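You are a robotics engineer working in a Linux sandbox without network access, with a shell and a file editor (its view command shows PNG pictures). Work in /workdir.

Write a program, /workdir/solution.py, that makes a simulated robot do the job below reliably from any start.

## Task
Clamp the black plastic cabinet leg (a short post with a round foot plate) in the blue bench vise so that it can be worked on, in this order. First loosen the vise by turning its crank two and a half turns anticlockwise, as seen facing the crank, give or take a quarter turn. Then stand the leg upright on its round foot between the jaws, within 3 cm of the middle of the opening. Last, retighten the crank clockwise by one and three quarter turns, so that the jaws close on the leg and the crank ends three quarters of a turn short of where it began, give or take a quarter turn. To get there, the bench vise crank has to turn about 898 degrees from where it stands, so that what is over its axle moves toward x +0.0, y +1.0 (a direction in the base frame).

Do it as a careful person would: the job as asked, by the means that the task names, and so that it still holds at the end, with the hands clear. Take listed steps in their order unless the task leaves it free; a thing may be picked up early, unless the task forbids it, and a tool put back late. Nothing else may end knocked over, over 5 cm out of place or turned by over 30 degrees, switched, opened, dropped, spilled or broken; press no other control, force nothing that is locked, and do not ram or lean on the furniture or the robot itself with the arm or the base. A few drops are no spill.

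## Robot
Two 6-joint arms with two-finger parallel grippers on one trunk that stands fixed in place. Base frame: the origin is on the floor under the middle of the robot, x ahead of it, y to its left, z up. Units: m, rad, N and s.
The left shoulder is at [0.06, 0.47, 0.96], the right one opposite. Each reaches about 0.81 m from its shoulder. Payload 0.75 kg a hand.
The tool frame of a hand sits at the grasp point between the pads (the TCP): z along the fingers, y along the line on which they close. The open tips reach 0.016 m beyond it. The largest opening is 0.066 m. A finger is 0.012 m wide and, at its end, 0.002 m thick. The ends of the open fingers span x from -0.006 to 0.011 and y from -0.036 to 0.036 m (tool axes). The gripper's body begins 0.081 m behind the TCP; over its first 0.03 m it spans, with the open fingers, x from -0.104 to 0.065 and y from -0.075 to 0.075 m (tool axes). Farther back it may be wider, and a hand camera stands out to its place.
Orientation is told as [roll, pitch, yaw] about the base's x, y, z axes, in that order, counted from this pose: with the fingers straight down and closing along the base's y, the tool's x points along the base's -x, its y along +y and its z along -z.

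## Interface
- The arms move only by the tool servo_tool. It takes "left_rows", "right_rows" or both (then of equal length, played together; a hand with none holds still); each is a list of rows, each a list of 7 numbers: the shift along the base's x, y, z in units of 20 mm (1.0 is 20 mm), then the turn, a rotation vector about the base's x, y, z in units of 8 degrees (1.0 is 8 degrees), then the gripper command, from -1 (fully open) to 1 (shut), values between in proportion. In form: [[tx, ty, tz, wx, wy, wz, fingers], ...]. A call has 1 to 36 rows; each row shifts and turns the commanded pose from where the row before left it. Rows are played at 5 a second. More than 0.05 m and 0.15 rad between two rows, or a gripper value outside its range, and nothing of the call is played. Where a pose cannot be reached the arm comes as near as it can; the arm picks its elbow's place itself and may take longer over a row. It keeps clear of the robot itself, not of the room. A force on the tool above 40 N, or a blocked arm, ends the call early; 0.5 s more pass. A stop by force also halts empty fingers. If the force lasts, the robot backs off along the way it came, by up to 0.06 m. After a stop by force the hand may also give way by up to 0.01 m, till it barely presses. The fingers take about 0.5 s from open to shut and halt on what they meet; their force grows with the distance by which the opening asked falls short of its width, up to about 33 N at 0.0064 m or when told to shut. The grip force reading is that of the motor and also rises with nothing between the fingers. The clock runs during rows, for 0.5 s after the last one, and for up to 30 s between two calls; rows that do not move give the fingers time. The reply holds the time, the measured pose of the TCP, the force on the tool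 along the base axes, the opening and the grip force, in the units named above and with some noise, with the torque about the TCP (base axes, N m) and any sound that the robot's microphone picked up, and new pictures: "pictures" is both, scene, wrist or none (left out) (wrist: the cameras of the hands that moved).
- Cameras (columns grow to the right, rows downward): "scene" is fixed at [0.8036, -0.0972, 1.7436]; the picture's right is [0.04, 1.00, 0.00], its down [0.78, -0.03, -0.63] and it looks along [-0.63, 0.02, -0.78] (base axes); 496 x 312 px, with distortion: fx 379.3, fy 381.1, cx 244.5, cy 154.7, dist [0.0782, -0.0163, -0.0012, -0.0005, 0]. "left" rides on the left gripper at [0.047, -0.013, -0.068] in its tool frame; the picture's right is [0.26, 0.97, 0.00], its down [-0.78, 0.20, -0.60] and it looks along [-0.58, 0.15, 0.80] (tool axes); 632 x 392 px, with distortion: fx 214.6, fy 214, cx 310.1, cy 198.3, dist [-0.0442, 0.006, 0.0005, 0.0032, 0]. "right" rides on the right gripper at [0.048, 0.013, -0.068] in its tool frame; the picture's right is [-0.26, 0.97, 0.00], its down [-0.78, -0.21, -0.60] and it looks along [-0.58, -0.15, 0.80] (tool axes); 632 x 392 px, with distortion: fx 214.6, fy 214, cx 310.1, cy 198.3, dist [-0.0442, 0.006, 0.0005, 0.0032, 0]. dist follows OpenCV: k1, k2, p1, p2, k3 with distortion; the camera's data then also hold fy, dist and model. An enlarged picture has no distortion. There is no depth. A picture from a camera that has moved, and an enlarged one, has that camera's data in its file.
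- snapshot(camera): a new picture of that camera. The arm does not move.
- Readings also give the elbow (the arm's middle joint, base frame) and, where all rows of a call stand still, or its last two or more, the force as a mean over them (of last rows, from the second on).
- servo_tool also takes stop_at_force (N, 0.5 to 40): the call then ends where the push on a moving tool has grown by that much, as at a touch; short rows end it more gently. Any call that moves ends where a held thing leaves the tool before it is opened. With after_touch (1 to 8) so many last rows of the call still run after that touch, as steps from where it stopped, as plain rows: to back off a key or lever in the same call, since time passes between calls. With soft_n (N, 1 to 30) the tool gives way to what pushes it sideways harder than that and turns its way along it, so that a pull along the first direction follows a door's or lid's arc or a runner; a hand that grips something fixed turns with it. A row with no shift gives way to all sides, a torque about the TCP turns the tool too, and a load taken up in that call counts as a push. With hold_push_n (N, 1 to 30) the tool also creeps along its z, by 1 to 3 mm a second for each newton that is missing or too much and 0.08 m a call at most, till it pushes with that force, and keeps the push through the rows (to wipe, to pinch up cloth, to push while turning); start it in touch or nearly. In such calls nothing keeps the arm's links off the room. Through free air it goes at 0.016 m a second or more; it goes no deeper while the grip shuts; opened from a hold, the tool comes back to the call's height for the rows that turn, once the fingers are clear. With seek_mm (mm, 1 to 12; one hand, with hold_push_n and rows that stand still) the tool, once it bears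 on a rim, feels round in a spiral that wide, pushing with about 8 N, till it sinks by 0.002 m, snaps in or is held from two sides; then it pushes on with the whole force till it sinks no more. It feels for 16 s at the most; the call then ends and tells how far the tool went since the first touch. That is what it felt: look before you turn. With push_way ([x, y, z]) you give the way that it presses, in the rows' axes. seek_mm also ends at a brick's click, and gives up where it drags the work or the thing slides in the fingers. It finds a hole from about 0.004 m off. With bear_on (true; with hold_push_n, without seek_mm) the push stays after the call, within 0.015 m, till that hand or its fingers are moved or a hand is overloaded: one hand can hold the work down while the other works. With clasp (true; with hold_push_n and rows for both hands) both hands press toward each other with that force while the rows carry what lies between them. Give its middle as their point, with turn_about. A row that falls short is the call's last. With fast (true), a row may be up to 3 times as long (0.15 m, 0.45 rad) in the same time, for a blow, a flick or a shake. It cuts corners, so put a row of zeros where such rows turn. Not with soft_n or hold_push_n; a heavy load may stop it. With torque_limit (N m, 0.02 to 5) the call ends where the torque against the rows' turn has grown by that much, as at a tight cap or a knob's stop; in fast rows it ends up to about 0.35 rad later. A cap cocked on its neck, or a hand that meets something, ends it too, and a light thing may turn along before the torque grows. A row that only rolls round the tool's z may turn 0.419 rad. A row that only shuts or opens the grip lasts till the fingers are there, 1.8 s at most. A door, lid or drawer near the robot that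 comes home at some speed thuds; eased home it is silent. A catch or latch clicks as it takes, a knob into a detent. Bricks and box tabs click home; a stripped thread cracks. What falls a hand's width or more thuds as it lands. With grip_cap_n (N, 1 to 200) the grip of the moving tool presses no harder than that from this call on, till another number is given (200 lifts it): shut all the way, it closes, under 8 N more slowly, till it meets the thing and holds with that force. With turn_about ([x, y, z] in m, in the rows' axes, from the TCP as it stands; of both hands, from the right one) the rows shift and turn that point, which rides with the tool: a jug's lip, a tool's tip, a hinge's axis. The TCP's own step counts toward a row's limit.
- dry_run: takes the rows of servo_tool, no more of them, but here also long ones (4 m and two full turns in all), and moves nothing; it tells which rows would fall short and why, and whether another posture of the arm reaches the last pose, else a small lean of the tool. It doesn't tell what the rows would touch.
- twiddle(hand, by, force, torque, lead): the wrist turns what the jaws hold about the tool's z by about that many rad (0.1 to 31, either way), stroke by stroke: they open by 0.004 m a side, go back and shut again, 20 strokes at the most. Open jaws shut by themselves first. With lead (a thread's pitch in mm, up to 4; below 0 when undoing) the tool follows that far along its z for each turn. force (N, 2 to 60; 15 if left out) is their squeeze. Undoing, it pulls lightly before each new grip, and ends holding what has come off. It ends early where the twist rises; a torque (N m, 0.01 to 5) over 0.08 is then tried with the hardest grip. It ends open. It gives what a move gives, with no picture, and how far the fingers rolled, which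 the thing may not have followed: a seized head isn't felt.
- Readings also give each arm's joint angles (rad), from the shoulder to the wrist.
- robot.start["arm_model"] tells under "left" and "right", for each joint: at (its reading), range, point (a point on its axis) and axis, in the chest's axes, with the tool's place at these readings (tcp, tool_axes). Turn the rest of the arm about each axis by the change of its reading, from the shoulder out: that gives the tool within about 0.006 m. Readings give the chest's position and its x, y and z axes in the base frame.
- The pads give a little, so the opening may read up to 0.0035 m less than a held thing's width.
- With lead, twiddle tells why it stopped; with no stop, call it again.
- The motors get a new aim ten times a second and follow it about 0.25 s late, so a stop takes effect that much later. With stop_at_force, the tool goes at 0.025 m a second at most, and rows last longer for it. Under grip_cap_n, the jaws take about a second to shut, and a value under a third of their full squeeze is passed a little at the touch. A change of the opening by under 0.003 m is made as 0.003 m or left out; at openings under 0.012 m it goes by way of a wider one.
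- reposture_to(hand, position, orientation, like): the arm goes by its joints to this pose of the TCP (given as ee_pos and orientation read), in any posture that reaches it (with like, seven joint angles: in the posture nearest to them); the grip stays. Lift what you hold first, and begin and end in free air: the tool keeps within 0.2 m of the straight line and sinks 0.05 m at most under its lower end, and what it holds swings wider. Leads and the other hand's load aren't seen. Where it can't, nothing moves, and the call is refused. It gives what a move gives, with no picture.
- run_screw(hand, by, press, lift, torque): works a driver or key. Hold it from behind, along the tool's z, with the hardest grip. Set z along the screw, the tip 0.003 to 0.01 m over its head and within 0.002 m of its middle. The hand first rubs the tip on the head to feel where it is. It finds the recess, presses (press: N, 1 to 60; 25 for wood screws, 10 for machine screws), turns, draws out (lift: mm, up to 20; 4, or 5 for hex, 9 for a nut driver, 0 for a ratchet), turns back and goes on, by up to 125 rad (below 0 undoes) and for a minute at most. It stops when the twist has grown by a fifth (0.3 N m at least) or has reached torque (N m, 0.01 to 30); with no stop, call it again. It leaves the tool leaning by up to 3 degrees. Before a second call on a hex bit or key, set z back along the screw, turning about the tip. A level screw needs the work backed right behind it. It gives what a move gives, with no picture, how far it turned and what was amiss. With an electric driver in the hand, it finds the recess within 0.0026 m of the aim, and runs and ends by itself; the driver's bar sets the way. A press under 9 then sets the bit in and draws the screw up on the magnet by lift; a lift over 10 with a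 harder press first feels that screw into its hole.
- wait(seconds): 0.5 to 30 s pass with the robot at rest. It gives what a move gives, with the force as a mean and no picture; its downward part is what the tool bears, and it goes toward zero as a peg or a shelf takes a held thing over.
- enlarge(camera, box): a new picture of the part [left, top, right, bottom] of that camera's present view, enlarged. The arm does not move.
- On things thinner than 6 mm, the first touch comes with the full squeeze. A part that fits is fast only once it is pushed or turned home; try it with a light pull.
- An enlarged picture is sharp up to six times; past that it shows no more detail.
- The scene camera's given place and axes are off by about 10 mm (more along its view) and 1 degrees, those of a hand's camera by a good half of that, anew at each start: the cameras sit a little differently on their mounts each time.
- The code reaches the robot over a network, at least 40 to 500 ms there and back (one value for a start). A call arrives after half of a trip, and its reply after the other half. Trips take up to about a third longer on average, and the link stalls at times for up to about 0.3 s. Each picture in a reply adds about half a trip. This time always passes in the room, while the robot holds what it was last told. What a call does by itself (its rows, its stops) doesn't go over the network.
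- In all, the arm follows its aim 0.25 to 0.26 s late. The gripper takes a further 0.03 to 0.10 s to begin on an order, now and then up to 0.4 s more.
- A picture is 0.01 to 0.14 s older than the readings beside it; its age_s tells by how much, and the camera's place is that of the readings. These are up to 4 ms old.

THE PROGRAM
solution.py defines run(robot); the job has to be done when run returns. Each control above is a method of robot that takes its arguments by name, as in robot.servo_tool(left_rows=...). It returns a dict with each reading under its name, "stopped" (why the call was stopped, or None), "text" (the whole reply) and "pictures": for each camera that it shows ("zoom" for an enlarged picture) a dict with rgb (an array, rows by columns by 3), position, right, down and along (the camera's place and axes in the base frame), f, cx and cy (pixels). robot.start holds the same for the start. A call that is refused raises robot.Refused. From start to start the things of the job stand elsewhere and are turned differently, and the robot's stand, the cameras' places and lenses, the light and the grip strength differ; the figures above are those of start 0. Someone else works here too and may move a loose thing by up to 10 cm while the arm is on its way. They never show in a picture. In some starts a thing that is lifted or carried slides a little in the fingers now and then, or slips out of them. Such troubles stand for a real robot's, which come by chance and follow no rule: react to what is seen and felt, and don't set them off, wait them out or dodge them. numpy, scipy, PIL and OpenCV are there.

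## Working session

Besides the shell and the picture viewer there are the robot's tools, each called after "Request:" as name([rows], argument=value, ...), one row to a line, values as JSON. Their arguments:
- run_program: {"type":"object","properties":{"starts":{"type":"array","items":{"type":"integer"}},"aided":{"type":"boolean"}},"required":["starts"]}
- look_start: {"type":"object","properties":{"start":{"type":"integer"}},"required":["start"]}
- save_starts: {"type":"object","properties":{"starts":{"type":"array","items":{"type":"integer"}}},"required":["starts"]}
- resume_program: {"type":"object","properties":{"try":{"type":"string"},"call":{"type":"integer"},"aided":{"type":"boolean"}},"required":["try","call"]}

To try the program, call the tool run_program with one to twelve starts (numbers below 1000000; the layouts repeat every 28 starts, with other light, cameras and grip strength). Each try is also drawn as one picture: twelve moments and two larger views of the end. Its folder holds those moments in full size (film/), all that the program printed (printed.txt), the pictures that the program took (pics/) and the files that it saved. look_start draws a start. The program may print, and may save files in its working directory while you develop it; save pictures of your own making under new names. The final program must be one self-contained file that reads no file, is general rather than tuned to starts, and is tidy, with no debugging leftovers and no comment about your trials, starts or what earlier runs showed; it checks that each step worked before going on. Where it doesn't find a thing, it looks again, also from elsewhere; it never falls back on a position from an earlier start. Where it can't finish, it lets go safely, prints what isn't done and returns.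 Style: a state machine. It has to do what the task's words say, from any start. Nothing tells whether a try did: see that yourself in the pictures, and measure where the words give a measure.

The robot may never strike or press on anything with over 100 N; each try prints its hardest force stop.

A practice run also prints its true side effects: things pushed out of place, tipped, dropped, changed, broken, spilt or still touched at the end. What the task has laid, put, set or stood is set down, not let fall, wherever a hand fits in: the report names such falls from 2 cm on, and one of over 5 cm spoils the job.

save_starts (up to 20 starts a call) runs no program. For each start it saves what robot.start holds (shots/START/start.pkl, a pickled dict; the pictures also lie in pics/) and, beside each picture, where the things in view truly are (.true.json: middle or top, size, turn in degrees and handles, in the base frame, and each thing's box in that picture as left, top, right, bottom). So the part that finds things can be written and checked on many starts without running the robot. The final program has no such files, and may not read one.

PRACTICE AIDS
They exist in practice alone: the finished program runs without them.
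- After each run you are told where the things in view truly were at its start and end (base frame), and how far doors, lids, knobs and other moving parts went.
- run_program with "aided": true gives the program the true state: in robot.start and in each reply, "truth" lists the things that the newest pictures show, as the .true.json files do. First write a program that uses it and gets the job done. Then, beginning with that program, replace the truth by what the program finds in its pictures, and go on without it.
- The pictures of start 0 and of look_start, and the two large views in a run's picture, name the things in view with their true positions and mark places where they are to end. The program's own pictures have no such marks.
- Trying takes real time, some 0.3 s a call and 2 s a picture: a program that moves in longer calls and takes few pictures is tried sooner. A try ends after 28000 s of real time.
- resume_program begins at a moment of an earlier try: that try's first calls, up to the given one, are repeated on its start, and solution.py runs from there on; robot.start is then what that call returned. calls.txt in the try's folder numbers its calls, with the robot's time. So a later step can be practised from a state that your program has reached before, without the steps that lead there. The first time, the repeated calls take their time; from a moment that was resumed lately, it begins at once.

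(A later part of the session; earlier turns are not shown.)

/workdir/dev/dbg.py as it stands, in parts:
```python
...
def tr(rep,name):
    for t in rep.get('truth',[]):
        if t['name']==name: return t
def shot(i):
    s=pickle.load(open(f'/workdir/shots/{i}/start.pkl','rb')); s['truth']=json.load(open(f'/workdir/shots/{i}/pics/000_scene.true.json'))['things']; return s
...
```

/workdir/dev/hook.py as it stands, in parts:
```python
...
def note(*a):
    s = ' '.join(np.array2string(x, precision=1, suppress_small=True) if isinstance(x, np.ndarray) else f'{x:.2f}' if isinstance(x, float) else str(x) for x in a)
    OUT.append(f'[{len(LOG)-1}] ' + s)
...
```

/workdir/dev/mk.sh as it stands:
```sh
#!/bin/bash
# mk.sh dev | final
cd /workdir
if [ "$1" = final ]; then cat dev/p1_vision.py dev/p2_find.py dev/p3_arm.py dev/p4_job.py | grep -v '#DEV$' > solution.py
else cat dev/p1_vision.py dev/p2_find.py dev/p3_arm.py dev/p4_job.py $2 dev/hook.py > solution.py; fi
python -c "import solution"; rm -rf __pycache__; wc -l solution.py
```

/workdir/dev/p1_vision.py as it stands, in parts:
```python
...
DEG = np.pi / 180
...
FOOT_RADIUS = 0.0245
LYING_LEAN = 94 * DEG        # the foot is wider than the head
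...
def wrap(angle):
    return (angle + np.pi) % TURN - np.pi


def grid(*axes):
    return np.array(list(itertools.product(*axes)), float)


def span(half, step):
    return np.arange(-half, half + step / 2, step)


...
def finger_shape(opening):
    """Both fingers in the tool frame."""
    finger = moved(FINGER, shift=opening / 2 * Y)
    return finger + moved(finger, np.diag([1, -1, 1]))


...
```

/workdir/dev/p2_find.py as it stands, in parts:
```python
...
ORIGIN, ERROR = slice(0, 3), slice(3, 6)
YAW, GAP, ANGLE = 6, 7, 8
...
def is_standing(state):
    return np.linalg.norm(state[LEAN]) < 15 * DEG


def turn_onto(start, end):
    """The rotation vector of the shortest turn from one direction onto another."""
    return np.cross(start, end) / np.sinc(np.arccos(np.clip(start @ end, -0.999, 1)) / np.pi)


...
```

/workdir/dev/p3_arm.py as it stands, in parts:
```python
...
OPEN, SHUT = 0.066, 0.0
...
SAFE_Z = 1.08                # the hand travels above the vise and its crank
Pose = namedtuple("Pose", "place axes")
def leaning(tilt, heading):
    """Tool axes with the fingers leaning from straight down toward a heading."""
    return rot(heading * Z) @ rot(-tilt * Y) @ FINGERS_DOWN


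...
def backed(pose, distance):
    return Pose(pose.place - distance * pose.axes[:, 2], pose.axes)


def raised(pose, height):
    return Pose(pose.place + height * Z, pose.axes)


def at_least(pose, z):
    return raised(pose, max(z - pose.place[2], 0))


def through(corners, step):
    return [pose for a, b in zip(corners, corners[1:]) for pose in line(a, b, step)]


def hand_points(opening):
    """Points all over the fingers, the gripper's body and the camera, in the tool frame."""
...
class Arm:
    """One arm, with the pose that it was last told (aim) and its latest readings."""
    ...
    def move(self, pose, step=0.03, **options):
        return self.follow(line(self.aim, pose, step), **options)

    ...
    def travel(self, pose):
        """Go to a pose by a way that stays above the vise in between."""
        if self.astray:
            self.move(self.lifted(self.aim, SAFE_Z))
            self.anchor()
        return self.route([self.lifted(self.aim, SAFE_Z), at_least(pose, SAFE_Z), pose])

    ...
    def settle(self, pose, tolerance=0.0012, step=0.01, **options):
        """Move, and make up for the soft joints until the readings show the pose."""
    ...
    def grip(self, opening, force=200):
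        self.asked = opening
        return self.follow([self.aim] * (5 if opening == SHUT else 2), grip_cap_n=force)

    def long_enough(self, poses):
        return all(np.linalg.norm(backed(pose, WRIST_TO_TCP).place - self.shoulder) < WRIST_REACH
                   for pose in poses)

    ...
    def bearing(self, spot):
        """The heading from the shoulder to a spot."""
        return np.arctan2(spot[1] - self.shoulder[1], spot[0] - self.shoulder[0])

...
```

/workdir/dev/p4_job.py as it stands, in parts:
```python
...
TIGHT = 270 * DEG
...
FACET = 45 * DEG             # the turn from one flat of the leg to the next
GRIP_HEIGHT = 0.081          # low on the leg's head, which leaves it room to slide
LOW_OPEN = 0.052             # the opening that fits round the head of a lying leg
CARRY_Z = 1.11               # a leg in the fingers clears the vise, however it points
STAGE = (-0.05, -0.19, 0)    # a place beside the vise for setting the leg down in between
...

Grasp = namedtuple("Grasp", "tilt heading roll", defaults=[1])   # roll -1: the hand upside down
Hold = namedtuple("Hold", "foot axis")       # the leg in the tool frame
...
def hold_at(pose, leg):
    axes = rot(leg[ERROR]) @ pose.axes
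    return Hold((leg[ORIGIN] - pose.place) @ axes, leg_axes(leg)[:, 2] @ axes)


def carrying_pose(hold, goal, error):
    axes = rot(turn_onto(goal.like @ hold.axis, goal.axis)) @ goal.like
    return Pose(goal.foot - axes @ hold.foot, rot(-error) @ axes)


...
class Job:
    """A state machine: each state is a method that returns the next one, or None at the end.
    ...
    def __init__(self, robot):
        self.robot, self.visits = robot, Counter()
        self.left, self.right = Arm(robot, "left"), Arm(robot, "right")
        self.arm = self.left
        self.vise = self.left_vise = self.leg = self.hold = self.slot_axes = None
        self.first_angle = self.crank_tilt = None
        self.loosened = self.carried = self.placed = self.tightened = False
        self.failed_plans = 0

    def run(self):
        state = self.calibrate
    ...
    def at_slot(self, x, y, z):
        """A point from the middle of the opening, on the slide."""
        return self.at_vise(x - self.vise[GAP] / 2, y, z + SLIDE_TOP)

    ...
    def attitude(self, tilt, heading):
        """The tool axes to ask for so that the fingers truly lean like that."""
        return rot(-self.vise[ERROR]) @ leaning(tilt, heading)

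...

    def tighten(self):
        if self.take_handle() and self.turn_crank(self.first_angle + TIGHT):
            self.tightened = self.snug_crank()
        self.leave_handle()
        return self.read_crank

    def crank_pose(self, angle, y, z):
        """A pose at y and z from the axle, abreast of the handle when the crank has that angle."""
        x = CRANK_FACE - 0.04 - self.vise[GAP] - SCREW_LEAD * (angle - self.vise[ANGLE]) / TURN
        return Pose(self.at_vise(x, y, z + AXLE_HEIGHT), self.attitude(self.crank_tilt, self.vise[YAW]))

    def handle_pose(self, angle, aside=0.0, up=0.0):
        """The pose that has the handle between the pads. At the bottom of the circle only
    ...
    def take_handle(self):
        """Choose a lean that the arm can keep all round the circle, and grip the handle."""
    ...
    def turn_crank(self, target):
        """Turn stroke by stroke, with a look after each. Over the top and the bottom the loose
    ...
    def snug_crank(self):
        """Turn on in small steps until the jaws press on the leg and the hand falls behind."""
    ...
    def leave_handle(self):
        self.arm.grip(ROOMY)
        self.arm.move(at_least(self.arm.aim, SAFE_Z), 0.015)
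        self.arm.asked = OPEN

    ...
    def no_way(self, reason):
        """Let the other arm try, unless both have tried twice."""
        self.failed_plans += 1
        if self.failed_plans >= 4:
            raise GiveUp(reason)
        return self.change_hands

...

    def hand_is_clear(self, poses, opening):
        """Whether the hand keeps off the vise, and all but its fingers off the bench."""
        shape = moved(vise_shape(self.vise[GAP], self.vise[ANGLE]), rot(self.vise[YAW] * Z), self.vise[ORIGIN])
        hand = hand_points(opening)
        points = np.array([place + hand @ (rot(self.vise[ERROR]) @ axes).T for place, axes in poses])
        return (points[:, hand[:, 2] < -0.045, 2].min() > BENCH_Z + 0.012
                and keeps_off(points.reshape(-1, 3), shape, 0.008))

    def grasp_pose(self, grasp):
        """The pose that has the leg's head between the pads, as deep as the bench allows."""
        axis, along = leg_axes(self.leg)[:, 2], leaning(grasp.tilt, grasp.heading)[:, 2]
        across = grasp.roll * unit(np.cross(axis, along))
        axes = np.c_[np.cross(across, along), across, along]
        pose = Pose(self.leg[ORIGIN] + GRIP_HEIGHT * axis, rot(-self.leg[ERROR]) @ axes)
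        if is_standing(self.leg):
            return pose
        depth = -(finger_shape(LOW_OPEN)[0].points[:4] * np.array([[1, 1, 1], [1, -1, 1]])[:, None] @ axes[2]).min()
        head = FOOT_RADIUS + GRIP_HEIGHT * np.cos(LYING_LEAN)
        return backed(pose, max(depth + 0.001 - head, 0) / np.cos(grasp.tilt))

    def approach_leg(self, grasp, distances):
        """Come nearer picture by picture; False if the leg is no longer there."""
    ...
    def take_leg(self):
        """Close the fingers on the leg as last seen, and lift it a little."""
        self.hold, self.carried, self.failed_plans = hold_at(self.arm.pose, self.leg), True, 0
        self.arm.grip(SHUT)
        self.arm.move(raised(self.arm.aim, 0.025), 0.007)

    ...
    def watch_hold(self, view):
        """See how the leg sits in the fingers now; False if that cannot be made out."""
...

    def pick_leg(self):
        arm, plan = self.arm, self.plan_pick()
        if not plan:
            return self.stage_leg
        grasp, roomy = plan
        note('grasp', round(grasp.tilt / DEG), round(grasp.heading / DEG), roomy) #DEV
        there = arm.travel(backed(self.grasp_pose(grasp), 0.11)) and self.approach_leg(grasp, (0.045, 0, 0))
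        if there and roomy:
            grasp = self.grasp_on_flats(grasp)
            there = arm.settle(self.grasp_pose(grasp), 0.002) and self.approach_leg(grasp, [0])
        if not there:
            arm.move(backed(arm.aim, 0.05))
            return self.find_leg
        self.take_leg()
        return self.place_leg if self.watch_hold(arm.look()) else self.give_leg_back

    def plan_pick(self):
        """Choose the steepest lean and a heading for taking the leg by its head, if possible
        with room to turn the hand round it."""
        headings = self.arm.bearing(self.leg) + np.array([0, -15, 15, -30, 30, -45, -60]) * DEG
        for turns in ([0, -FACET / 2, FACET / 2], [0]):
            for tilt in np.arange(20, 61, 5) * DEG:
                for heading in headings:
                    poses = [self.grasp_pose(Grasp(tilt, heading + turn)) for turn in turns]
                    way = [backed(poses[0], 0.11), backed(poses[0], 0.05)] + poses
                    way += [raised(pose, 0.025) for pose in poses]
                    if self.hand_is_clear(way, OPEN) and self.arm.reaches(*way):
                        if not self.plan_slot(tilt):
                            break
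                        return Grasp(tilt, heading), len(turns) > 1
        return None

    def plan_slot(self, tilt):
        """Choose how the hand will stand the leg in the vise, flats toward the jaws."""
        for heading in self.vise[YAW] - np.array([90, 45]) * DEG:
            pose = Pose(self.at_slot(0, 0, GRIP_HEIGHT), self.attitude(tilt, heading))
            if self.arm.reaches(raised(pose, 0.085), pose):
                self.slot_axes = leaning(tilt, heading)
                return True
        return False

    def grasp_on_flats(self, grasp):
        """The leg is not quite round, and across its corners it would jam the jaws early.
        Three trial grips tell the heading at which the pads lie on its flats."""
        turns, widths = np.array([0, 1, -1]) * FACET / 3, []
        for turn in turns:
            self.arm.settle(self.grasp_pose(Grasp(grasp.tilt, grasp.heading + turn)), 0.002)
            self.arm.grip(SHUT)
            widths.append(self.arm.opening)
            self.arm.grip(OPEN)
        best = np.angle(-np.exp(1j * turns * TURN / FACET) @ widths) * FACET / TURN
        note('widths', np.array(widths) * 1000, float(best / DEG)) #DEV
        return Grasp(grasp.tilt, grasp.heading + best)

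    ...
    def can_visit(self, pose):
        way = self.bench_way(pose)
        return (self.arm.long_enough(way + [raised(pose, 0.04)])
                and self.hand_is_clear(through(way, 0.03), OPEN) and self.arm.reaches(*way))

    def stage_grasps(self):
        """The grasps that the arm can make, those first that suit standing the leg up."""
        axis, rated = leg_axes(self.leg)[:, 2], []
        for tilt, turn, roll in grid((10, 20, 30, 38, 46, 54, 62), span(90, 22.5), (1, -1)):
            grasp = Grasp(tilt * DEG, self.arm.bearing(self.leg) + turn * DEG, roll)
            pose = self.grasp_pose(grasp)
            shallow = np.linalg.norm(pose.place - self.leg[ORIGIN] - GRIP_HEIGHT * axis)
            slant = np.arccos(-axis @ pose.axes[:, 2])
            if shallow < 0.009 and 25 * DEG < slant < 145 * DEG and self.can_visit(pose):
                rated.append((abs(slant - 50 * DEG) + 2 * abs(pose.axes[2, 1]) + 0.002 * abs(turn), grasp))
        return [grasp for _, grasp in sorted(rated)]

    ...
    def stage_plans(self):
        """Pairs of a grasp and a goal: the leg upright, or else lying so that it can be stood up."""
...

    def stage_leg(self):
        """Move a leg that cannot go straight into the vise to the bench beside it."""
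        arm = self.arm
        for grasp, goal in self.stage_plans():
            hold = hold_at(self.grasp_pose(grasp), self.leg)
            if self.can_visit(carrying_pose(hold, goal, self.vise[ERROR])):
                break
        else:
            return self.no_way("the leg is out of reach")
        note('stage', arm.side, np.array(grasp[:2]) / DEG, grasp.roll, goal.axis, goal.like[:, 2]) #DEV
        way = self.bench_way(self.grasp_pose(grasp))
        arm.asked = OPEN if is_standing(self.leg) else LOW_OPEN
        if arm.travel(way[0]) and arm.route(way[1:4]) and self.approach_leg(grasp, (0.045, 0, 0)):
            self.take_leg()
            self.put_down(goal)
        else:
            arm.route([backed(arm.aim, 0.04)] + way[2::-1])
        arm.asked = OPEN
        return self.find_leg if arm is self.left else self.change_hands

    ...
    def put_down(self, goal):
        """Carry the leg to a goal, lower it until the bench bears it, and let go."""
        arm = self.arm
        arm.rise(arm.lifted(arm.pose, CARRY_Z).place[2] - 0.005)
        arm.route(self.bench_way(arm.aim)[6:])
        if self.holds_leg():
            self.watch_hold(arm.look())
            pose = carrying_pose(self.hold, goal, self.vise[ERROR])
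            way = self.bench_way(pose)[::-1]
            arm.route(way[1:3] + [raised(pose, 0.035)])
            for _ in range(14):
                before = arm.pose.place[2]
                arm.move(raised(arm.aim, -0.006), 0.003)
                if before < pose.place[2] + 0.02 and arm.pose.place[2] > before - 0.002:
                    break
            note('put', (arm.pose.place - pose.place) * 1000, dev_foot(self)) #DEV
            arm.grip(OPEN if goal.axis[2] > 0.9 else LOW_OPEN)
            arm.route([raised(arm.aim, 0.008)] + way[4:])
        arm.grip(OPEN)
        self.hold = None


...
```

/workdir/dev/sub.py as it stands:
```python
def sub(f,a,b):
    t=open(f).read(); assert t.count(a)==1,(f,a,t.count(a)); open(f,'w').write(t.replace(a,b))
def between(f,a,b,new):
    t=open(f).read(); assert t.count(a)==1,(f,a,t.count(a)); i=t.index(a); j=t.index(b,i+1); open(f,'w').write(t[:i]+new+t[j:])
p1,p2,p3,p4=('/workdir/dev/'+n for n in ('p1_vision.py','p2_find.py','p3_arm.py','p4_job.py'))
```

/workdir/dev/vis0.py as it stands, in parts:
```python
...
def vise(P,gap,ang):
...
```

```bash
cd /workdir; export OMP_NUM_THREADS=1 OPENBLAS_NUM_THREADS=1; cat > dev/tb.py <<'E'
# offline planner testbed with an IK stand-in for dry_run
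from dbg import *
import types,time
S=types.ModuleType('S'); exec(''.join(l for f in ('p1_vision','p2_find','p3_arm','p4_job') for l in open(f'/workdir/dev/{f}.py') if not l.rstrip().endswith('#DEV')),S.__dict__)
globals().update({k:v for k,v in S.__dict__.items() if k[0]!='_'})
def Rz(a): c,s=np.cos(a),np.sin(a); return np.array([[c,-s,0],[s,c,0],[0,0,1]])
def Ry(a): c,s=np.cos(a),np.sin(a); return np.array([[c,0,s],[0,1,0],[-s,0,c]])
def ik(sh,p,R):
    w=p-0.2*R[:,2]-sh; h=np.arctan2(w[1],w[0]); r=np.hypot(w[0],w[1]); d=np.linalg.norm(w); a,b=0.306,0.30
    if d>0.6 or d<0.1: return None
    e=np.arccos((d*d-a*a-b*b)/(2*a*b)); up=np.arctan2(r,w[2])-np.arctan2(b*np.sin(e),a+b*np.cos(e))
    M=(Rz(h)@Ry(up+e)).T@R; z=M[:,2]; q6=np.arccos(z[2]); q5=-np.arctan2(z[1],z[0])
    N=(Rz(-q5)@Ry(q6)).T@M; return np.array([-h,up-0.196,e+0.196,q5,q6,-np.arctan2(N[1,0],N[0,0])])
LO=np.radians([-175,-104,2,-175,8,-175]); HI=np.radians([175,70,178,175,126,175])
CALLS=[0]
def reaches(arm,*poses):
    if not arm.long_enough(poses): return False
    CALLS[0]+=1
    q=ik(arm.shoulder,*arm.aim)
    for p in through([arm.aim]+list(poses),0.04):
        n=ik(arm.shoulder,*p)
        if n is None: return False
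        q=q+wrap(n-q)
        if (q<LO).any() or (q>HI).any(): return False
    return True
S.Arm.reaches=reaches
class Rb: start=shot(0); Refused=RuntimeError
def job(O,side='left'):
    j=Job(Rb); j.vise=np.r_[O,0.88,0,0,0,0,0.0575,40*DEG]; j.arm=getattr(j,side); return j
def look(j):
    spot=j.leg[:3]+0.05*Z
    for tilt in np.arange(15,70,10)*DEG:
        pose=at_least(backed(Pose(spot,leaning(tilt,j.arm.bearing(spot))),0.2),SAFE_Z)
        j.arm.aim=j.arm.home
        if j.arm.reaches(pose): j.arm.aim=pose; break
VISES=[(0.43,0.25),(0.48,0.2),(0.53,0.2),(0.53,0.3),(0.58,0.2),(0.58,0.25)]
E
cat > dev/tb1.py <<'E'
from tb import *
for O in VISES[int(sys.argv[1])::int(sys.argv[2])]:
    print(O); t=time.time()
    for x in (0.07,0.03,-0.01,-0.035,-0.06,-0.1):
        row=[]
        for y in (-0.107,-0.12,-0.135,-0.15,-0.18,-0.22,-0.26,-0.31,-0.36):
            j=job(O); j.leg=np.r_[O[0]+x,O[1]+y,0.88,np.zeros(5)]; look(j); CALLS[0]=0
            p=j.plan_pick(); row.append(f"{p[0].tilt/DEG:3.0f}/{p[0].heading/DEG:4.0f}{'r' if p[1] else ' '}" if p else '   ---   ')
        print(f'{x:6.3f}',' '.join(row))
    print(time.time()-t)
E
python3 dev/tb1.py 0 2 > /tmp/a & python3 dev/tb1.py 1 2 > /tmp/b; wait; cat /tmp/a /tmp/b
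```

```text
(0.43, 0.25)
 0.070    ---       ---     20/  -9   20/ -40r  20/ -42r  25/ -45r  35/ -47r  45/ -50r  60/ -53r
 0.030    ---       ---       ---     20/ -13r  20/ -45r  20/ -48r  25/ -50r  35/ -53r  50/ -55r
-0.010    ---     20/ -13   20/ -15   20/ -61   20/ -48r  20/ -51r  20/ -53r  30/ -56r  45/ -58r
-0.035    ---       ---     20/ -32   20/ -18r  20/ -50r  20/ -53r  20/ -55r  25/ -58r  40/ -60r
-0.060    ---       ---       ---     20/ -20r  20/ -52r  20/ -55r  20/ -57r  20/ -60r  35/ -62r
-0.100    ---     20/ -22   20/ -23r  20/ -39r  20/ -56r  20/ -58r  20/ -61r  20/ -63r  30/ -65r
3.425808906555176
(0.53, 0.2)
 0.070    ---       ---       ---       ---     55/ -10   55/ -27     ---       ---       ---   
 0.030    ---       ---       ---     30/ -25   40/ -27   50/ -44r  60/ -47r    ---       ---   
-0.010    ---       ---     25/ -11   25/ -57   30/ -44r  40/ -47r  50/ -49r  60/ -52     ---   
-0.035    ---       ---     20/ -28   20/ -29   25/ -46r  35/ -48r  45/ -51r  60/ -53r    ---   
-0.060    ---       ---       ---     20/ -16r  20/ -48r  30/ -50r  40/ -52r  55/ -55r  60/ -57 
-0.100    ---     20/ -17   20/ -48r  20/ -49r  20/ -51r  20/ -53r  30/ -55r  45/ -57r  60/ -60r
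7.2190587520599365
(0.58, 0.2)
 0.070    ---       ---       ---       ---       ---       ---       ---       ---       ---   
 0.030    ---       ---       ---       ---     55/  -9   55/ -42     ---       ---       ---   
-0.010    ---       ---       ---       ---     40/ -41   45/ -44   55/ -46     ---       ---   
-0.035    ---       ---       ---     30/ -26   40/ -13   45/ -45r  55/ -48r    ---       ---   
-0.060    ---       ---     25/ -11   25/ -42   30/ -44r  40/ -47r  50/ -49r  60/ -52     ---   
-0.100    ---     25/ -13   25/ -14r  25/ -30r  25/ -47r  30/ -49r  40/ -52r  55/ -54r    ---   
9.087203979492188
(0.48, 0.2)
 0.070    ---       ---       ---     30/ -26   35/ -58   45/ -45r  55/ -47r    ---       ---   
 0.030    ---       ---       ---     20/ -28   30/ -45r  40/ -47r  45/ -50r  60/ -52r    ---   
-0.010    ---     20/ -14   20/ -15   20/ -46   20/ -48r  30/ -50r  40/ -52r  55/ -55r  60/ -57 
-0.035    ---       ---     20/ -31   20/ -17r  20/ -49r  25/ -52r  35/ -54r  50/ -56r  55/ -59 
-0.060    ---       ---     20/ -48   20/ -19r  20/ -51r  20/ -54r  30/ -56r  45/ -58r  60/ -60r
-0.100    ---     20/ -21   20/ -22r  20/ -38r  20/ -55r  20/ -57r  25/ -59r  35/ -61r  50/ -63r
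5.674346208572388
(0.53, 0.3)
 0.070    ---       ---     25/   1   25/ -16   30/ -33r  40/ -36r  45/ -39r  55/ -42r    ---   
 0.030    ---       ---     20/  -1   20/ -18r  20/ -35r  30/ -38r  35/ -41r  45/ -44r  60/ -47r
-0.010    ---       ---     20/ -19   20/ -20r  20/ -37r  20/ -40r  25/ -43r  35/ -46r  50/ -49r
-0.035    ---       ---     20/  -5r  20/  -6r  20/ -39r  20/ -42r  20/ -45r  30/ -48r  45/ -51r
-0.060    ---       ---     20/  -7   20/ -23r  20/ -40r  20/ -44r  20/ -46r  25/ -49r  40/ -52r
-0.100    ---     20/ -23   20/ -24r  20/ -41r  20/ -43r  20/ -47r  20/ -49r  20/ -52r  30/ -55r
4.1925129890441895
(0.58, 0.25)
 0.070    ---       ---       ---       ---     50/ -19   55/ -37     ---       ---       ---   
 0.030    ---       ---       ---     35/ -34   40/ -21   50/ -39r  60/ -41r    ---       ---   
-0.010    ---       ---     25/  -5   25/ -21   30/ -38r  40/ -41r  50/ -43r  55/ -46     ---   
-0.035    ---       ---       ---     30/  -7r  25/ -40r  35/ -42r  45/ -45r  55/ -48r    ---   
-0.060    ---       ---     20/  -8   20/ -24r  20/ -41r  30/ -44r  35/ -46r  50/ -49r  60/ -52 
-0.100    ---     20/ -24   20/ -25r  20/ -41r  20/ -44r  20/ -46r  30/ -49r  40/ -52r  55/ -54r
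7.209702014923096
```

```bash
cd /workdir/dev; export OMP_NUM_THREADS=1 OPENBLAS_NUM_THREADS=1; grep -n "widths\|grasp \|down" ../runs/023_start83/out.txt ../runs/021_start52/out.txt; python3 - <<'E'
from sub import *
sub(p4,'''GRIP_HEIGHT = 0.081          # low on the leg's head, which leaves it room to slide
LOW_OPEN = 0.052             # the opening that fits round the head of a lying leg
''','''LOW_GRIP = 0.081             # on the leg's head: low, which leaves it room to slide,
HIGH_GRIP = 0.089            # or high, which leaves the hand room beside the vise
LEG_OPEN = 0.054             # the opening that fits round the head
''')
sub(p4,'''Grasp = namedtuple("Grasp", "tilt heading roll", defaults=[1])   # roll -1: the hand upside down''','''Grasp = namedtuple("Grasp", "tilt heading height roll")   # roll -1: the hand upside down''')
between(p4,'''    def plan_pick(self):''','''    def plan_slot''','''    def plan_pick(self):
        """Choose the steepest lean for taking the leg by its head, and a heading with room to
        turn the hand round it."""
        for height, tilt in grid((LOW_GRIP, HIGH_GRIP), np.arange(20, 61, 5) * DEG):
            for heading in self.arm.bearing(self.leg) + sorted(span(60, 7.5) * DEG, key=abs):
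                grasp = Grasp(tilt, heading, height, 1)
                poses = [self.grasp_pose(grasp, turn) for turn in (0, -FACET / 2, FACET / 2)]
                way = [backed(poses[0], 0.11), backed(poses[0], 0.05)] + poses
                way += [raised(pose, 0.025) for pose in poses]
                if self.arm.long_enough(way) and self.hand_is_clear(way) and self.arm.reaches(*way):
                    if not self.plan_slot(grasp):
                        break
                    return grasp
        return None

''')
sub(p4,'''    def plan_slot(self, tilt):''','''    def plan_slot(self, grasp):''')
sub(p4,'''Pose(self.at_slot(0, 0, GRIP_HEIGHT), self.attitude(tilt, heading))''','''Pose(self.at_slot(0, 0, grasp.height), self.attitude(grasp.tilt, heading))''')
sub(p4,'''self.slot_axes = leaning(tilt, heading)''','''self.slot_axes = leaning(grasp.tilt, heading)''')
sub(p4,'''    def hand_is_clear(self, poses, opening):''','''    def hand_is_clear(self, poses):''')
sub(p4,'''hand = hand_points(opening)''','''hand = hand_points(LEG_OPEN)''')
sub(p4,'''    def grasp_pose(self, grasp):''','''    def grasp_pose(self, grasp, turn=0.0):''')
sub(p4,'''leaning(grasp.tilt, grasp.heading)[:, 2]''','''leaning(grasp.tilt, grasp.heading + turn)[:, 2]''')
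sub(p4,'''Pose(self.leg[ORIGIN] + GRIP_HEIGHT * axis,''','''Pose(self.leg[ORIGIN] + grasp.height * axis,''')
sub(p4,'''finger_shape(LOW_OPEN)''','''finger_shape(LEG_OPEN)''')
sub(p4,'''FOOT_RADIUS + GRIP_HEIGHT *''','''FOOT_RADIUS + grasp.height *''')
E
cd ..; sed -i 's/p=j.plan_pick(); row.append.*/p=j.plan_pick(); row.append(f"{p.tilt\/DEG:3.0f}\/{p.heading\/DEG:4.0f}{chr(32) if p.height<0.085 else chr(104)}" if p else "   ---   ")/' dev/tb1.py
python3 dev/tb1.py 0 2 > /tmp/a & python3 dev/tb1.py 1 2 > /tmp/b; wait; cat /tmp/a /tmp/b
```

```text
../runs/023_start83/out.txt:118:[173] grasp 20 -53 False
../runs/023_start83/out.txt:143:[216] down [-0.6  3.4  0.6] [-0.2 -0.1] true [-0.5  3.   0.5] tilt 0 yaw 6.0 w 38.4 F [17. -5. 10.]
../runs/021_start52/out.txt:83:[142] grasp 20 -53 -88 False
../runs/021_start52/out.txt:108:[180] down [2.9 3.1 1.3] [-0.1 -0.8] true [2.5 3.  0.5] tilt 1 yaw 35.0 w 37.8 F [19. -3. 13.]
(0.43, 0.25)
 0.070  20/ -37h  20/ -38h  20/  14   20/ -40   20/ -42   25/ -45   35/ -47   45/ -50   60/ -53 
 0.030    ---     20/ -70h  20/ -12   20/ -13   20/ -45   20/ -48   25/ -50   35/ -53   50/ -55 
-0.010    ---     20/   9   20/   0   20/  -1   20/ -48   20/ -51   20/ -53   30/ -56   45/ -58 
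-0.035    ---     20/ -45h  20/  -9   20/ -18   20/ -50   20/ -53   20/ -55   25/ -58   40/ -60 
-0.060    ---     20/ -78h  20/   4   20/ -20   20/ -52   20/ -55   20/ -57   20/ -60   35/ -62 
-0.100  55/  10   20/  -7   20/ -45   20/ -46   20/ -56   20/ -58   20/ -61   20/ -63   30/ -65 
4.345308303833008
(0.53, 0.2)
 0.070    ---       ---       ---       ---       ---       ---       ---       ---       ---   
 0.030    ---       ---       ---       ---       ---     50/ -44   60/ -47     ---       ---   
-0.010    ---       ---       ---       ---     30/ -44   40/ -47   50/ -49     ---       ---   
-0.035    ---     20/ -49h  20/ -43h  20/ -44h  25/ -46   35/ -48   45/ -51   60/ -53     ---   
-0.060  20/ -88h  20/ -74h  25/   0   20/ -23   20/ -48   30/ -50   40/ -52   55/ -55     ---   
-0.100  45/  14   20/  -9   20/ -48   20/ -49   20/ -51   20/ -53   30/ -55   45/ -57   60/ -60 
5.8250346183776855
(0.58, 0.2)
 0.070    ---       ---       ---       ---       ---       ---       ---       ---       ---   
 0.030    ---       ---       ---       ---       ---       ---       ---       ---       ---   
-0.010    ---       ---       ---       ---       ---     55/ -36     ---       ---       ---   
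-0.035    ---       ---       ---       ---       ---     45/ -45   55/ -48     ---       ---   
-0.060    ---       ---       ---     30/ -20   30/ -44   40/ -47   50/ -49     ---       ---   
-0.100  40/  18   25/  -5   25/ -36   25/ -37   25/ -47   30/ -49   40/ -52   55/ -54     ---   
5.893635988235474
(0.48, 0.2)
 0.070    ---       ---       ---       ---       ---     45/ -45   55/ -47     ---       ---   
 0.030    ---       ---     20/ -42h  30/ -21h  30/ -45   40/ -47   45/ -50   60/ -52     ---   
-0.010    ---     20/   9   20/ -45h  20/ -23   20/ -48   30/ -50   40/ -52   55/ -55     ---   
-0.035    ---     20/ -45h  20/  -9   20/ -17   20/ -49   25/ -52   35/ -54   50/ -56     ---   
-0.060    ---     20/ -77h  20/   4   20/ -19   20/ -51   20/ -54   30/ -56   45/ -58   60/ -60 
-0.100  55/  10   20/  -6   20/ -44   20/ -45   20/ -55   20/ -57   25/ -59   35/ -61   50/ -63 
5.681703090667725
(0.53, 0.3)
 0.070  20/ -35h    ---       ---       ---     30/ -33   40/ -36   45/ -39   55/ -42     ---   
 0.030    ---     20/ -68h  20/ -16   20/ -18   20/ -35   30/ -38   35/ -41   45/ -44   60/ -47 
-0.010    ---     20/  13   20/   4   20/ -42   20/ -37   20/ -40   25/ -43   35/ -46   50/ -49 
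-0.035    ---     20/ -49h  20/  -5   20/ -14   20/ -39   20/ -42   20/ -45   30/ -48   45/ -51 
-0.060  20/ -87h  20/  25   20/   1   20/ -23   20/ -40   20/ -44   20/ -46   25/ -49   40/ -52 
-0.100  30/  23   20/  -8   20/ -39   20/ -41   20/ -43   20/ -47   20/ -49   20/ -52   30/ -55 
3.868234157562256
(0.58, 0.25)
 0.070    ---       ---       ---       ---       ---       ---       ---       ---       ---   
 0.030    ---       ---       ---       ---       ---     50/ -39   60/ -41     ---       ---   
-0.010    ---       ---       ---       ---     30/ -38   40/ -41   50/ -43     ---       ---   
-0.035    ---     20/ -50h  20/ -36h  30/  -7   25/ -40   35/ -42   45/ -45   55/ -48     ---   
-0.060    ---     55/  24   20/  -0   20/ -24   20/ -41   30/ -44   35/ -46   50/ -49     ---   
-0.100  30/  22   20/  -9   20/ -40   20/ -41   20/ -44   20/ -46   30/ -49   40/ -52   55/ -54 
5.33937406539917
```

```bash
cd /workdir; export OMP_NUM_THREADS=1 OPENBLAS_NUM_THREADS=1; cat > dev/t13.py <<'E'
# the leg's yaw and the crank through the tightening
from dbg import *
import os
for run in sorted(sum([glob.glob('runs/'+a+'*') for a in sys.argv[1:]],[])):
  if not os.path.exists(run+'/log.pkl'): continue
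  L=pickle.load(open(f'{run}/log.pkl','rb')); seq=[]
  O=np.array(tr(L[0],'bench vise jaw')['centre'])+[0.0735,0,-0.073]
  for r in L:
    l=tr(r,'cabinet leg'); c=tr(r,'bench vise crank')
    if l and c and abs(l['centre'][2]-0.988)<0.003 and abs(l['centre'][1]-O[1])<0.03 and 'left_ee_pos' in r:
        k=(round(l['yaw']%45),round((l['centre'][0]-O[0])*1000))
        seq.append((k,round(3378-c['now'])))
  if seq:
    first=next((t for k,t in seq[5:] if abs(k[0]-seq[5][0][0])>1),None)
    print(run[5:],'placed',seq[5],'turns from',first,'end',seq[-1],'min',min(t for _,t in seq))
E
python3 dev/t13.py 012 013 014 016 018 021 022 023
```

```text
012_start6 placed ((40, -28), 899) turns from 442 end ((23, -23), 245) min 231
013_start12 placed ((14, -26), 892) turns from 373 end ((22, -23), 244) min 232
013_start17 placed ((0, -27), 899) turns from 472 end ((22, -23), 241) min 233
013_start2 placed ((22, -27), 894) turns from None end ((23, -23), 241) min 233
013_start26 placed ((17, -29), 895) turns from 460 end ((22, -23), 240) min 234
013_start6 placed ((38, -26), 899) turns from 428 end ((23, -23), 243) min 232
014_start12 placed ((22, -27), 894) turns from None end ((22, -23), 243) min 232
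014_start17 placed ((23, -27), 901) turns from None end ((22, -23), 240) min 234
014_start27 placed ((23, -27), 902) turns from None end ((22, -23), 242) min 232
014_start6 placed ((23, -26), 902) turns from None end ((23, -23), 242) min 232
016_start27 placed ((22, -25), 895) turns from None end ((22, -23), 241) min 233
016_start41 placed ((23, -29), 903) turns from None end ((22, -23), 241) min 233
016_start42 placed ((25, -27), 896) turns from 361 end ((22, -23), 239) min 234
016_start6 placed ((24, -27), 899) turns from None end ((23, -23), 242) min 233
018_start27 placed ((23, -26), 895) turns from None end ((22, -23), 244) min 232
018_start45 placed ((21, -27), 897) turns from None end ((22, -23), 240) min 234
018_start46 placed ((23, -27), 902) turns from None end ((23, -23), 241) min 233
018_start47 placed ((23, -27), 901) turns from None end ((22, -23), 242) min 233
018_start48 placed ((22, -28), 901) turns from None end ((23, -23), 241) min 233
018_start6 placed ((23, -26), 898) turns from None end ((23, -23), 245) min 232
021_start49 placed ((23, -28), 902) turns from None end ((23, -23), 243) min 232
021_start50 placed ((22, -27), 898) turns from None end ((22, -23), 240) min 234
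021_start52 placed ((35, -25), 897) turns from 416 end ((23, -23), 244) min 232
021_start56 placed ((23, -28), 902) turns from None end ((22, -24), 244) min 232
021_start57 placed ((23, -29), 902) turns from None end ((22, -24), 242) min 233
021_start60 placed ((23, -29), 902) turns from None end ((22, -24), 244) min 232
021_start61 placed ((23, -28), 902) turns from None end ((22, -23), 239) min 234
021_start66 placed ((24, -26), 898) turns from 254 end ((22, -23), 239) min 235
021_start67 placed ((22, -28), 903) turns from None end ((22, -23), 240) min 234
021_start69 placed ((22, -29), 902) turns from None end ((22, -23), 241) min 233
021_start70 placed ((22, -25), 898) turns from None end ((22, -23), 239) min 234
022_start61 placed ((22, -27), 901) turns from None end ((22, -23), 239) min 234
022_start62 placed ((23, -27), 902) turns from None end ((23, -23), 244) min 232
022_start66 placed ((28, -26), 898) turns from 306 end ((22, -23), 238) min 235
023_start61 placed ((23, -29), 895) turns from None end ((22, -23), 241) min 233
023_start66 placed ((24, -26), 903) turns from 268 end ((22, -23), 241) min 233
023_start83 placed ((6, -29), 900) turns from 453 end ((22, -23), 242) min 233
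```

```bash
cd /workdir/dev; export OMP_NUM_THREADS=1 OPENBLAS_NUM_THREADS=1; python3 - <<'E'
from sub import *
between(p4,'''    def plan_pick(self):''','''    def plan_slot''','''    def plan_pick(self):
        """Choose the steepest grasp on the leg's head, if possible with room to turn the hand
        round it. Returns the grasp and whether there is that room."""
        for height, room in ((LOW_GRIP, FACET / 2), (HIGH_GRIP, FACET / 2), (HIGH_GRIP, 0)):
            for tilt in np.arange(20, 61, 5) * DEG:
                for heading in self.arm.bearing(self.leg) + sorted(span(60, 7.5) * DEG, key=abs):
                    grasp = Grasp(tilt, heading, height, 1)
                    poses = [self.grasp_pose(grasp, turn) for turn in (0, -room, room)]
                    way = [backed(poses[0], 0.11), backed(poses[0], 0.05)] + poses
                    way += [raised(pose, 0.025) for pose in poses]
                    if self.arm.long_enough(way) and self.hand_is_clear(way) and self.arm.reaches(*way):
                        if not self.plan_slot(grasp):
                            break
                        return grasp, room > 0
        return None, False

''')
sub(p4,'HIGH_GRIP = 0.089','HIGH_GRIP = 0.088')
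E
cd ..; sed -i 's/p=j.plan_pick(); row.append.*/p,r=j.plan_pick(); row.append(f"{p.tilt\/DEG:3.0f}\/{p.heading\/DEG:4.0f}{chr(32) if p.height<0.085 else chr(104 if r else 110)}" if p else "   ---   ")/' dev/tb1.py
python3 dev/tb1.py 0 2 > /tmp/a & python3 dev/tb1.py 1 2 > /tmp/b; wait; cat /tmp/a /tmp/b
```

```text
(0.43, 0.25)
 0.070  20/ -37h  20/ -38h  20/  14   20/ -40   20/ -42   25/ -45   35/ -47   45/ -50   60/ -53 
 0.030  20/ -62n  20/ -70h  20/ -12   20/ -13   20/ -45   20/ -48   25/ -50   35/ -53   50/ -55 
-0.010  20/ -80n  20/   9   20/   0   20/  -1   20/ -48   20/ -51   20/ -53   30/ -56   45/ -58 
-0.035  20/ -44n  20/ -45h  20/  -9   20/ -18   20/ -50   20/ -53   20/ -55   25/ -58   40/ -60 
-0.060  20/ -69n  20/ -78h  20/   4   20/ -20   20/ -52   20/ -55   20/ -57   20/ -60   35/ -62 
-0.100  55/  10   20/  -7   20/ -45   20/ -46   20/ -56   20/ -58   20/ -61   20/ -63   30/ -65 
4.0659401416778564
(0.53, 0.2)
 0.070    ---       ---     45/  -7n  55/  -0n  50/ -17n  55/ -35n    ---       ---       ---   
 0.030    ---     45/  15n  30/ -39n  30/ -40n  40/ -27n  50/ -44   60/ -47     ---       ---   
-0.010    ---     20/ -25n  20/ -41n  25/ -57n  30/ -44   40/ -47   50/ -49   60/ -52n    ---   
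-0.035  20/ -41n  20/ -49h  20/ -43h  20/ -44h  25/ -46   35/ -48   45/ -51   60/ -53     ---   
-0.060  20/ -88h  20/ -74h  25/   0   20/ -23   20/ -48   30/ -50   40/ -52   55/ -55     ---   
-0.100  45/  14   20/  -9   20/ -48   20/ -49   20/ -51   20/ -53   30/ -55   45/ -57   60/ -60 
6.712412357330322
(0.58, 0.2)
 0.070    ---       ---       ---       ---       ---       ---       ---       ---       ---   
 0.030    ---       ---       ---     45/ -30n  60/  -9n  55/ -42n    ---       ---       ---   
-0.010  60/  24n  40/   8n  35/  -8n  40/  -9n  40/ -41n  55/ -36   55/ -46n    ---       ---   
-0.035    ---     25/ -31n  30/ -10n  30/ -26n  35/ -35n  45/ -45   55/ -48     ---       ---   
-0.060  60/  21n  25/  -3n  25/ -19n  30/ -20   30/ -44   40/ -47   50/ -49   60/ -52n    ---   
-0.100  40/  18   25/  -5   25/ -36   25/ -37   25/ -47   30/ -49   40/ -52   55/ -54     ---   
7.759198188781738
(0.48, 0.2)
 0.070  45/  22n  35/   6n  30/ -10n  30/ -26n  35/ -43n  45/ -45   55/ -47     ---       ---   
 0.030  20/ -62n  20/ -48n  20/ -42h  30/ -21h  30/ -45   40/ -47   45/ -50   60/ -52     ---   
-0.010  20/ -80n  20/   9   20/ -45h  20/ -23   20/ -48   30/ -50   40/ -52   55/ -55     ---   
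-0.035  20/ -44n  20/ -45h  20/  -9   20/ -17   20/ -49   25/ -52   35/ -54   50/ -56   60/ -59n
-0.060  20/ -69n  20/ -77h  20/   4   20/ -19   20/ -51   20/ -54   30/ -56   45/ -58   60/ -60 
-0.100  55/  10   20/  -6   20/ -44   20/ -45   20/ -55   20/ -57   25/ -59   35/ -61   50/ -63 
5.754808187484741
(0.53, 0.3)
 0.070  20/ -27n  20/ -28n  25/ -14n  25/ -23n  30/ -33   40/ -36   45/ -39   55/ -42     ---   
 0.030  20/ -66n  20/ -53n  20/ -16   20/ -18   20/ -35   30/ -38   35/ -41   45/ -44   60/ -47 
-0.010  20/ -84n  20/  13   20/   4   20/ -42   20/ -37   20/ -40   25/ -43   35/ -46   50/ -49 
-0.035  20/ -32n  20/ -49h  20/  -5   20/ -14   20/ -39   20/ -42   20/ -45   30/ -48   45/ -51 
-0.060  20/ -87h  20/  25   20/   1   20/ -23   20/ -40   20/ -44   20/ -46   25/ -49   40/ -52 
-0.100  30/  23   20/  -8   20/ -39   20/ -41   20/ -43   20/ -47   20/ -49   20/ -52   30/ -55 
4.0906662940979
(0.58, 0.25)
 0.070    ---     60/  15n  45/  -9n  60/   5n  50/ -19n  55/ -37n    ---       ---       ---   
 0.030  60/  29n  50/  21n  30/ -33n  35/ -34n  40/ -29n  50/ -39   60/ -41     ---       ---   
-0.010  40/  27n  20/ -26n  25/ -20n  25/ -21n  30/ -38   40/ -41   50/ -43   55/ -46n    ---   
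-0.035  20/ -34n  20/ -50h  20/ -36h  30/  -7   25/ -40   35/ -42   45/ -45   55/ -48     ---   
-0.060  20/ -65n  55/  24   20/  -0   20/ -24   20/ -41   30/ -44   35/ -46   50/ -49   60/ -52n
-0.100  30/  22   20/  -9   20/ -40   20/ -41   20/ -44   20/ -46   30/ -49   40/ -52   55/ -54 
6.269608497619629
```

```bash
cd /workdir/dev; export OMP_NUM_THREADS=1 OPENBLAS_NUM_THREADS=1; python3 - <<'E'
from sub import *
between(p4,'''    def pick_leg(self):''','''    def plan_pick''','''    def pick_leg(self):
        arm, (grasp, roomy) = self.arm, self.plan_pick()
        if not grasp:
            return self.stage_leg
        note('grasp', round(grasp.tilt / DEG), round(grasp.heading / DEG), grasp.height, roomy) #DEV
        arm.asked = LEG_OPEN
        there = arm.travel(backed(self.grasp_pose(grasp), 0.11)) and self.approach_leg(grasp, (0.045, 0, 0))
        if there and roomy:
            grasp = self.grasp_on_flats(grasp)
            there = arm.settle(self.grasp_pose(grasp), 0.002) and self.approach_leg(grasp, [0])
        if not there:
            arm.move(backed(arm.aim, 0.05))
            return self.find_leg
        self.take_leg()
        return self.place_leg if self.watch_hold(arm.look()) else self.give_leg_back

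''')
sub(p4,"self.grasp_pose(Grasp(grasp.tilt, grasp.heading + turn)), 0.002)","self.grasp_pose(grasp, turn), 0.002)")
sub(p4,'''            widths.append(self.arm.opening)
            self.arm.grip(OPEN)''','''            widths.append(self.arm.opening)
            self.arm.grip(LEG_OPEN)''')
sub(p4,"return Grasp(grasp.tilt, grasp.heading + best)","return grasp._replace(heading=grasp.heading + best)")
sub(p4,'''        arm.grip(OPEN)
        self.hold = None
        arm.move(raised(backed''','''        arm.grip(LEG_OPEN)
        self.hold = None
        arm.move(raised(backed''')
sub(p4,"through(way, 0.03), OPEN)","through(way, 0.03))")
sub(p4,"Grasp(tilt * DEG, self.arm.bearing(self.leg) + turn * DEG, roll)","Grasp(tilt * DEG, self.arm.bearing(self.leg) + turn * DEG, HIGH_GRIP, roll)")
sub(p4,"self.leg[ORIGIN] - GRIP_HEIGHT * axis","self.leg[ORIGIN] - grasp.height * axis")
sub(p4,"arm.asked = OPEN if is_standing(self.leg) else LOW_OPEN","arm.asked = LEG_OPEN")
sub(p4,"arm.grip(OPEN if goal.axis[2] > 0.9 else LOW_OPEN)","arm.grip(LEG_OPEN)")
between(p4,'''    def stage_leg(self):''','''        note('stage',''','''    def plan_stage(self):
        for grasp, goal in self.stage_plans():
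            hold = hold_at(self.grasp_pose(grasp), self.leg)
            if self.can_visit(carrying_pose(hold, goal, self.vise[ERROR])):
                return grasp, goal
        return None, None

    def stage_leg(self):
        """Move a leg that cannot go straight into the vise to the bench beside it."""
        arm, (grasp, goal) = self.arm, self.plan_stage()
        if not grasp:
            return self.no_way("the leg is out of reach")
''')
E
cd ..; cat > dev/tb2.py <<'E'
from tb import *
def solve(O,leg):
    log=''
    for _ in range(4):
        for side in ('left','right'):
            j=job(O,side); j.leg=leg; look(j)
            if side=='left' and is_standing(leg) and j.plan_pick()[0]: return log+'+'
            g,goal=j.plan_stage()
            if g: break
        else: return log+'-'
        log+=side[0].upper() if goal.axis[2]>0.9 else side[0]
        leg=np.r_[goal.foot,0,0,0,turn_onto(Z,goal.axis)[:2]]
    return log+'?'
def lying(O,x,y,a):
    d=np.array([np.cos(a),np.sin(a),0]); ax=d*np.sin(LYING_LEAN)+Z*np.cos(LYING_LEAN)
    return np.r_[np.array([O[0]+x,O[1]+y,0.88+FOOT_RADIUS])-0.0475*d,0,0,0,turn_onto(Z,ax)[:2]]
if __name__=='__main__':
  for O in [VISES[int(k)] for k in sys.argv[2]]:
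    print(O); t=time.time(); CALLS[0]=0
    if sys.argv[1]=='s':
      for x in (0.08,0.03,-0.02,-0.1):
        print(f'{x:6.2f}',' '.join(f'{solve(O,np.r_[O[0]+x,O[1]+y,0.88,np.zeros(5)]):5s}' for y in (-0.107,-0.135,-0.18,-0.26,-0.31,-0.36)),flush=True)
    else:
      for x,y in ((-0.07,-0.16),(0.0,-0.17),(-0.05,-0.27),(0.03,-0.25),(-0.04,0.16)):
        print(f'{x:6.2f} {y:5.2f}',' '.join(f'{solve(O,lying(O,x,y,a*DEG)):5s}' for a in range(0,360,30)),flush=True)
    print(round(time.time()-t),CALLS)
E
python3 dev/tb2.py s 024 > /tmp/a & timeout 550 python3 dev/tb2.py l 024 > /tmp/b; wait; cat /tmp/a /tmp/b
```

```text
(0.43, 0.25)
  0.08 +     +     +     +     +     +    
  0.03 +     +     +     +     +     +    
 -0.02 +     +     +     +     +     +    
 -0.10 +     +     +     +     +     +    
2 [72]
(0.53, 0.2)
  0.08 -     +     +     R+    R+    R+   
  0.03 -     +     +     +     R+    R+   
 -0.02 +     +     +     +     +     R+   
 -0.10 +     +     +     +     +     +    
8 [366]
(0.58, 0.2)
  0.08 -     -     -     R+    R+    R+   
  0.03 -     -     +     R+    R+    R+   
 -0.02 +     +     +     +     R+    R+   
 -0.10 +     +     +     +     +     R+   
11 [411]
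(0.43, 0.25)
 -0.07 -0.16 llll? llll? llll? llll? llll? L+    L+    L+    L+    llll? llll? llll?
  0.00 -0.17 llll? lL+   llll? llll? llll? lL+   L+    L+    L+    llll? llll? llll?
 -0.05 -0.27 llll? L+    L+    L+    L+    L+    L+    L+    lL+   lL+   lL+   llll?
  0.03 -0.25 llll? llll? llll? L+    L+    L+    L+    L+    lL+   lL+   llll? llll?
 -0.04  0.16 llll? llll? L+    L+    L+    L+    L+    L+    lL+   lL+   llll? llll?
64 [2260]
(0.53, 0.2)
 -0.07 -0.16 llll? rrrr? rrrr? rlll? llll? L+    L+    L+    lL+   lL+   R+    llll?
  0.00 -0.17 -     -     -     -     -     -     L+    lL+   R+    R+    -     -    
 -0.05 -0.27 rlll? rlll? rlll? L+    L+    L+    lL+   R+    R+    R+    R+    rrrr?
  0.03 -0.25 rrll? rrrr? -     -     -     L+    R+    R+    R+    R+    rlll? -    
 -0.04  0.16 llll? L+    L+    L+    L+    L+    L+    L+    lL+   llll? llll? llll?
31 [1218]
(0.58, 0.2)
 -0.07 -0.16 -     -     -     -     -     L+    L+    L+    R+    R+    -     -    
  0.00 -0.17 -     -     -     -     -     -     L+    R+    R+    -     -     -    
 -0.05 -0.27 -     -     -     -     L+    L+    R+    R+    R+    R+    R+    -    
  0.03 -0.25 -     -     -     -     -     -     R+    R+    R+    rR+   -     -    
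 -0.04  0.16 -     -     L+    L+    L+    L+    L+    L+    -     -     -     -    
18 [592]
```

```bash
cd /workdir/dev; python3 - <<'E'
from sub import *
between(p4,'''    def tighten(self):''','''    def crank_pose''','''    def tighten(self):
        """If the crank will not go on, the leg jams the jaws and has to be set in afresh."""
        before = self.vise[ANGLE]
        if self.take_handle() and self.turn_crank(self.first_angle + TIGHT):
            self.tightened = self.snug_crank()
        self.leave_handle()
        stalled = not self.tightened and before - self.vise[ANGLE] < 20 * DEG
        self.stalls = self.stalls + 1 if stalled else 0
        self.placed = self.stalls < 2
        return self.read_crank

''')
sub(p4,"        self.failed_plans = 0\n\n    def run","        self.failed_plans = self.stalls = 0\n\n    def run")
E
./mk.sh dev
```

```text
1420 solution.py
```

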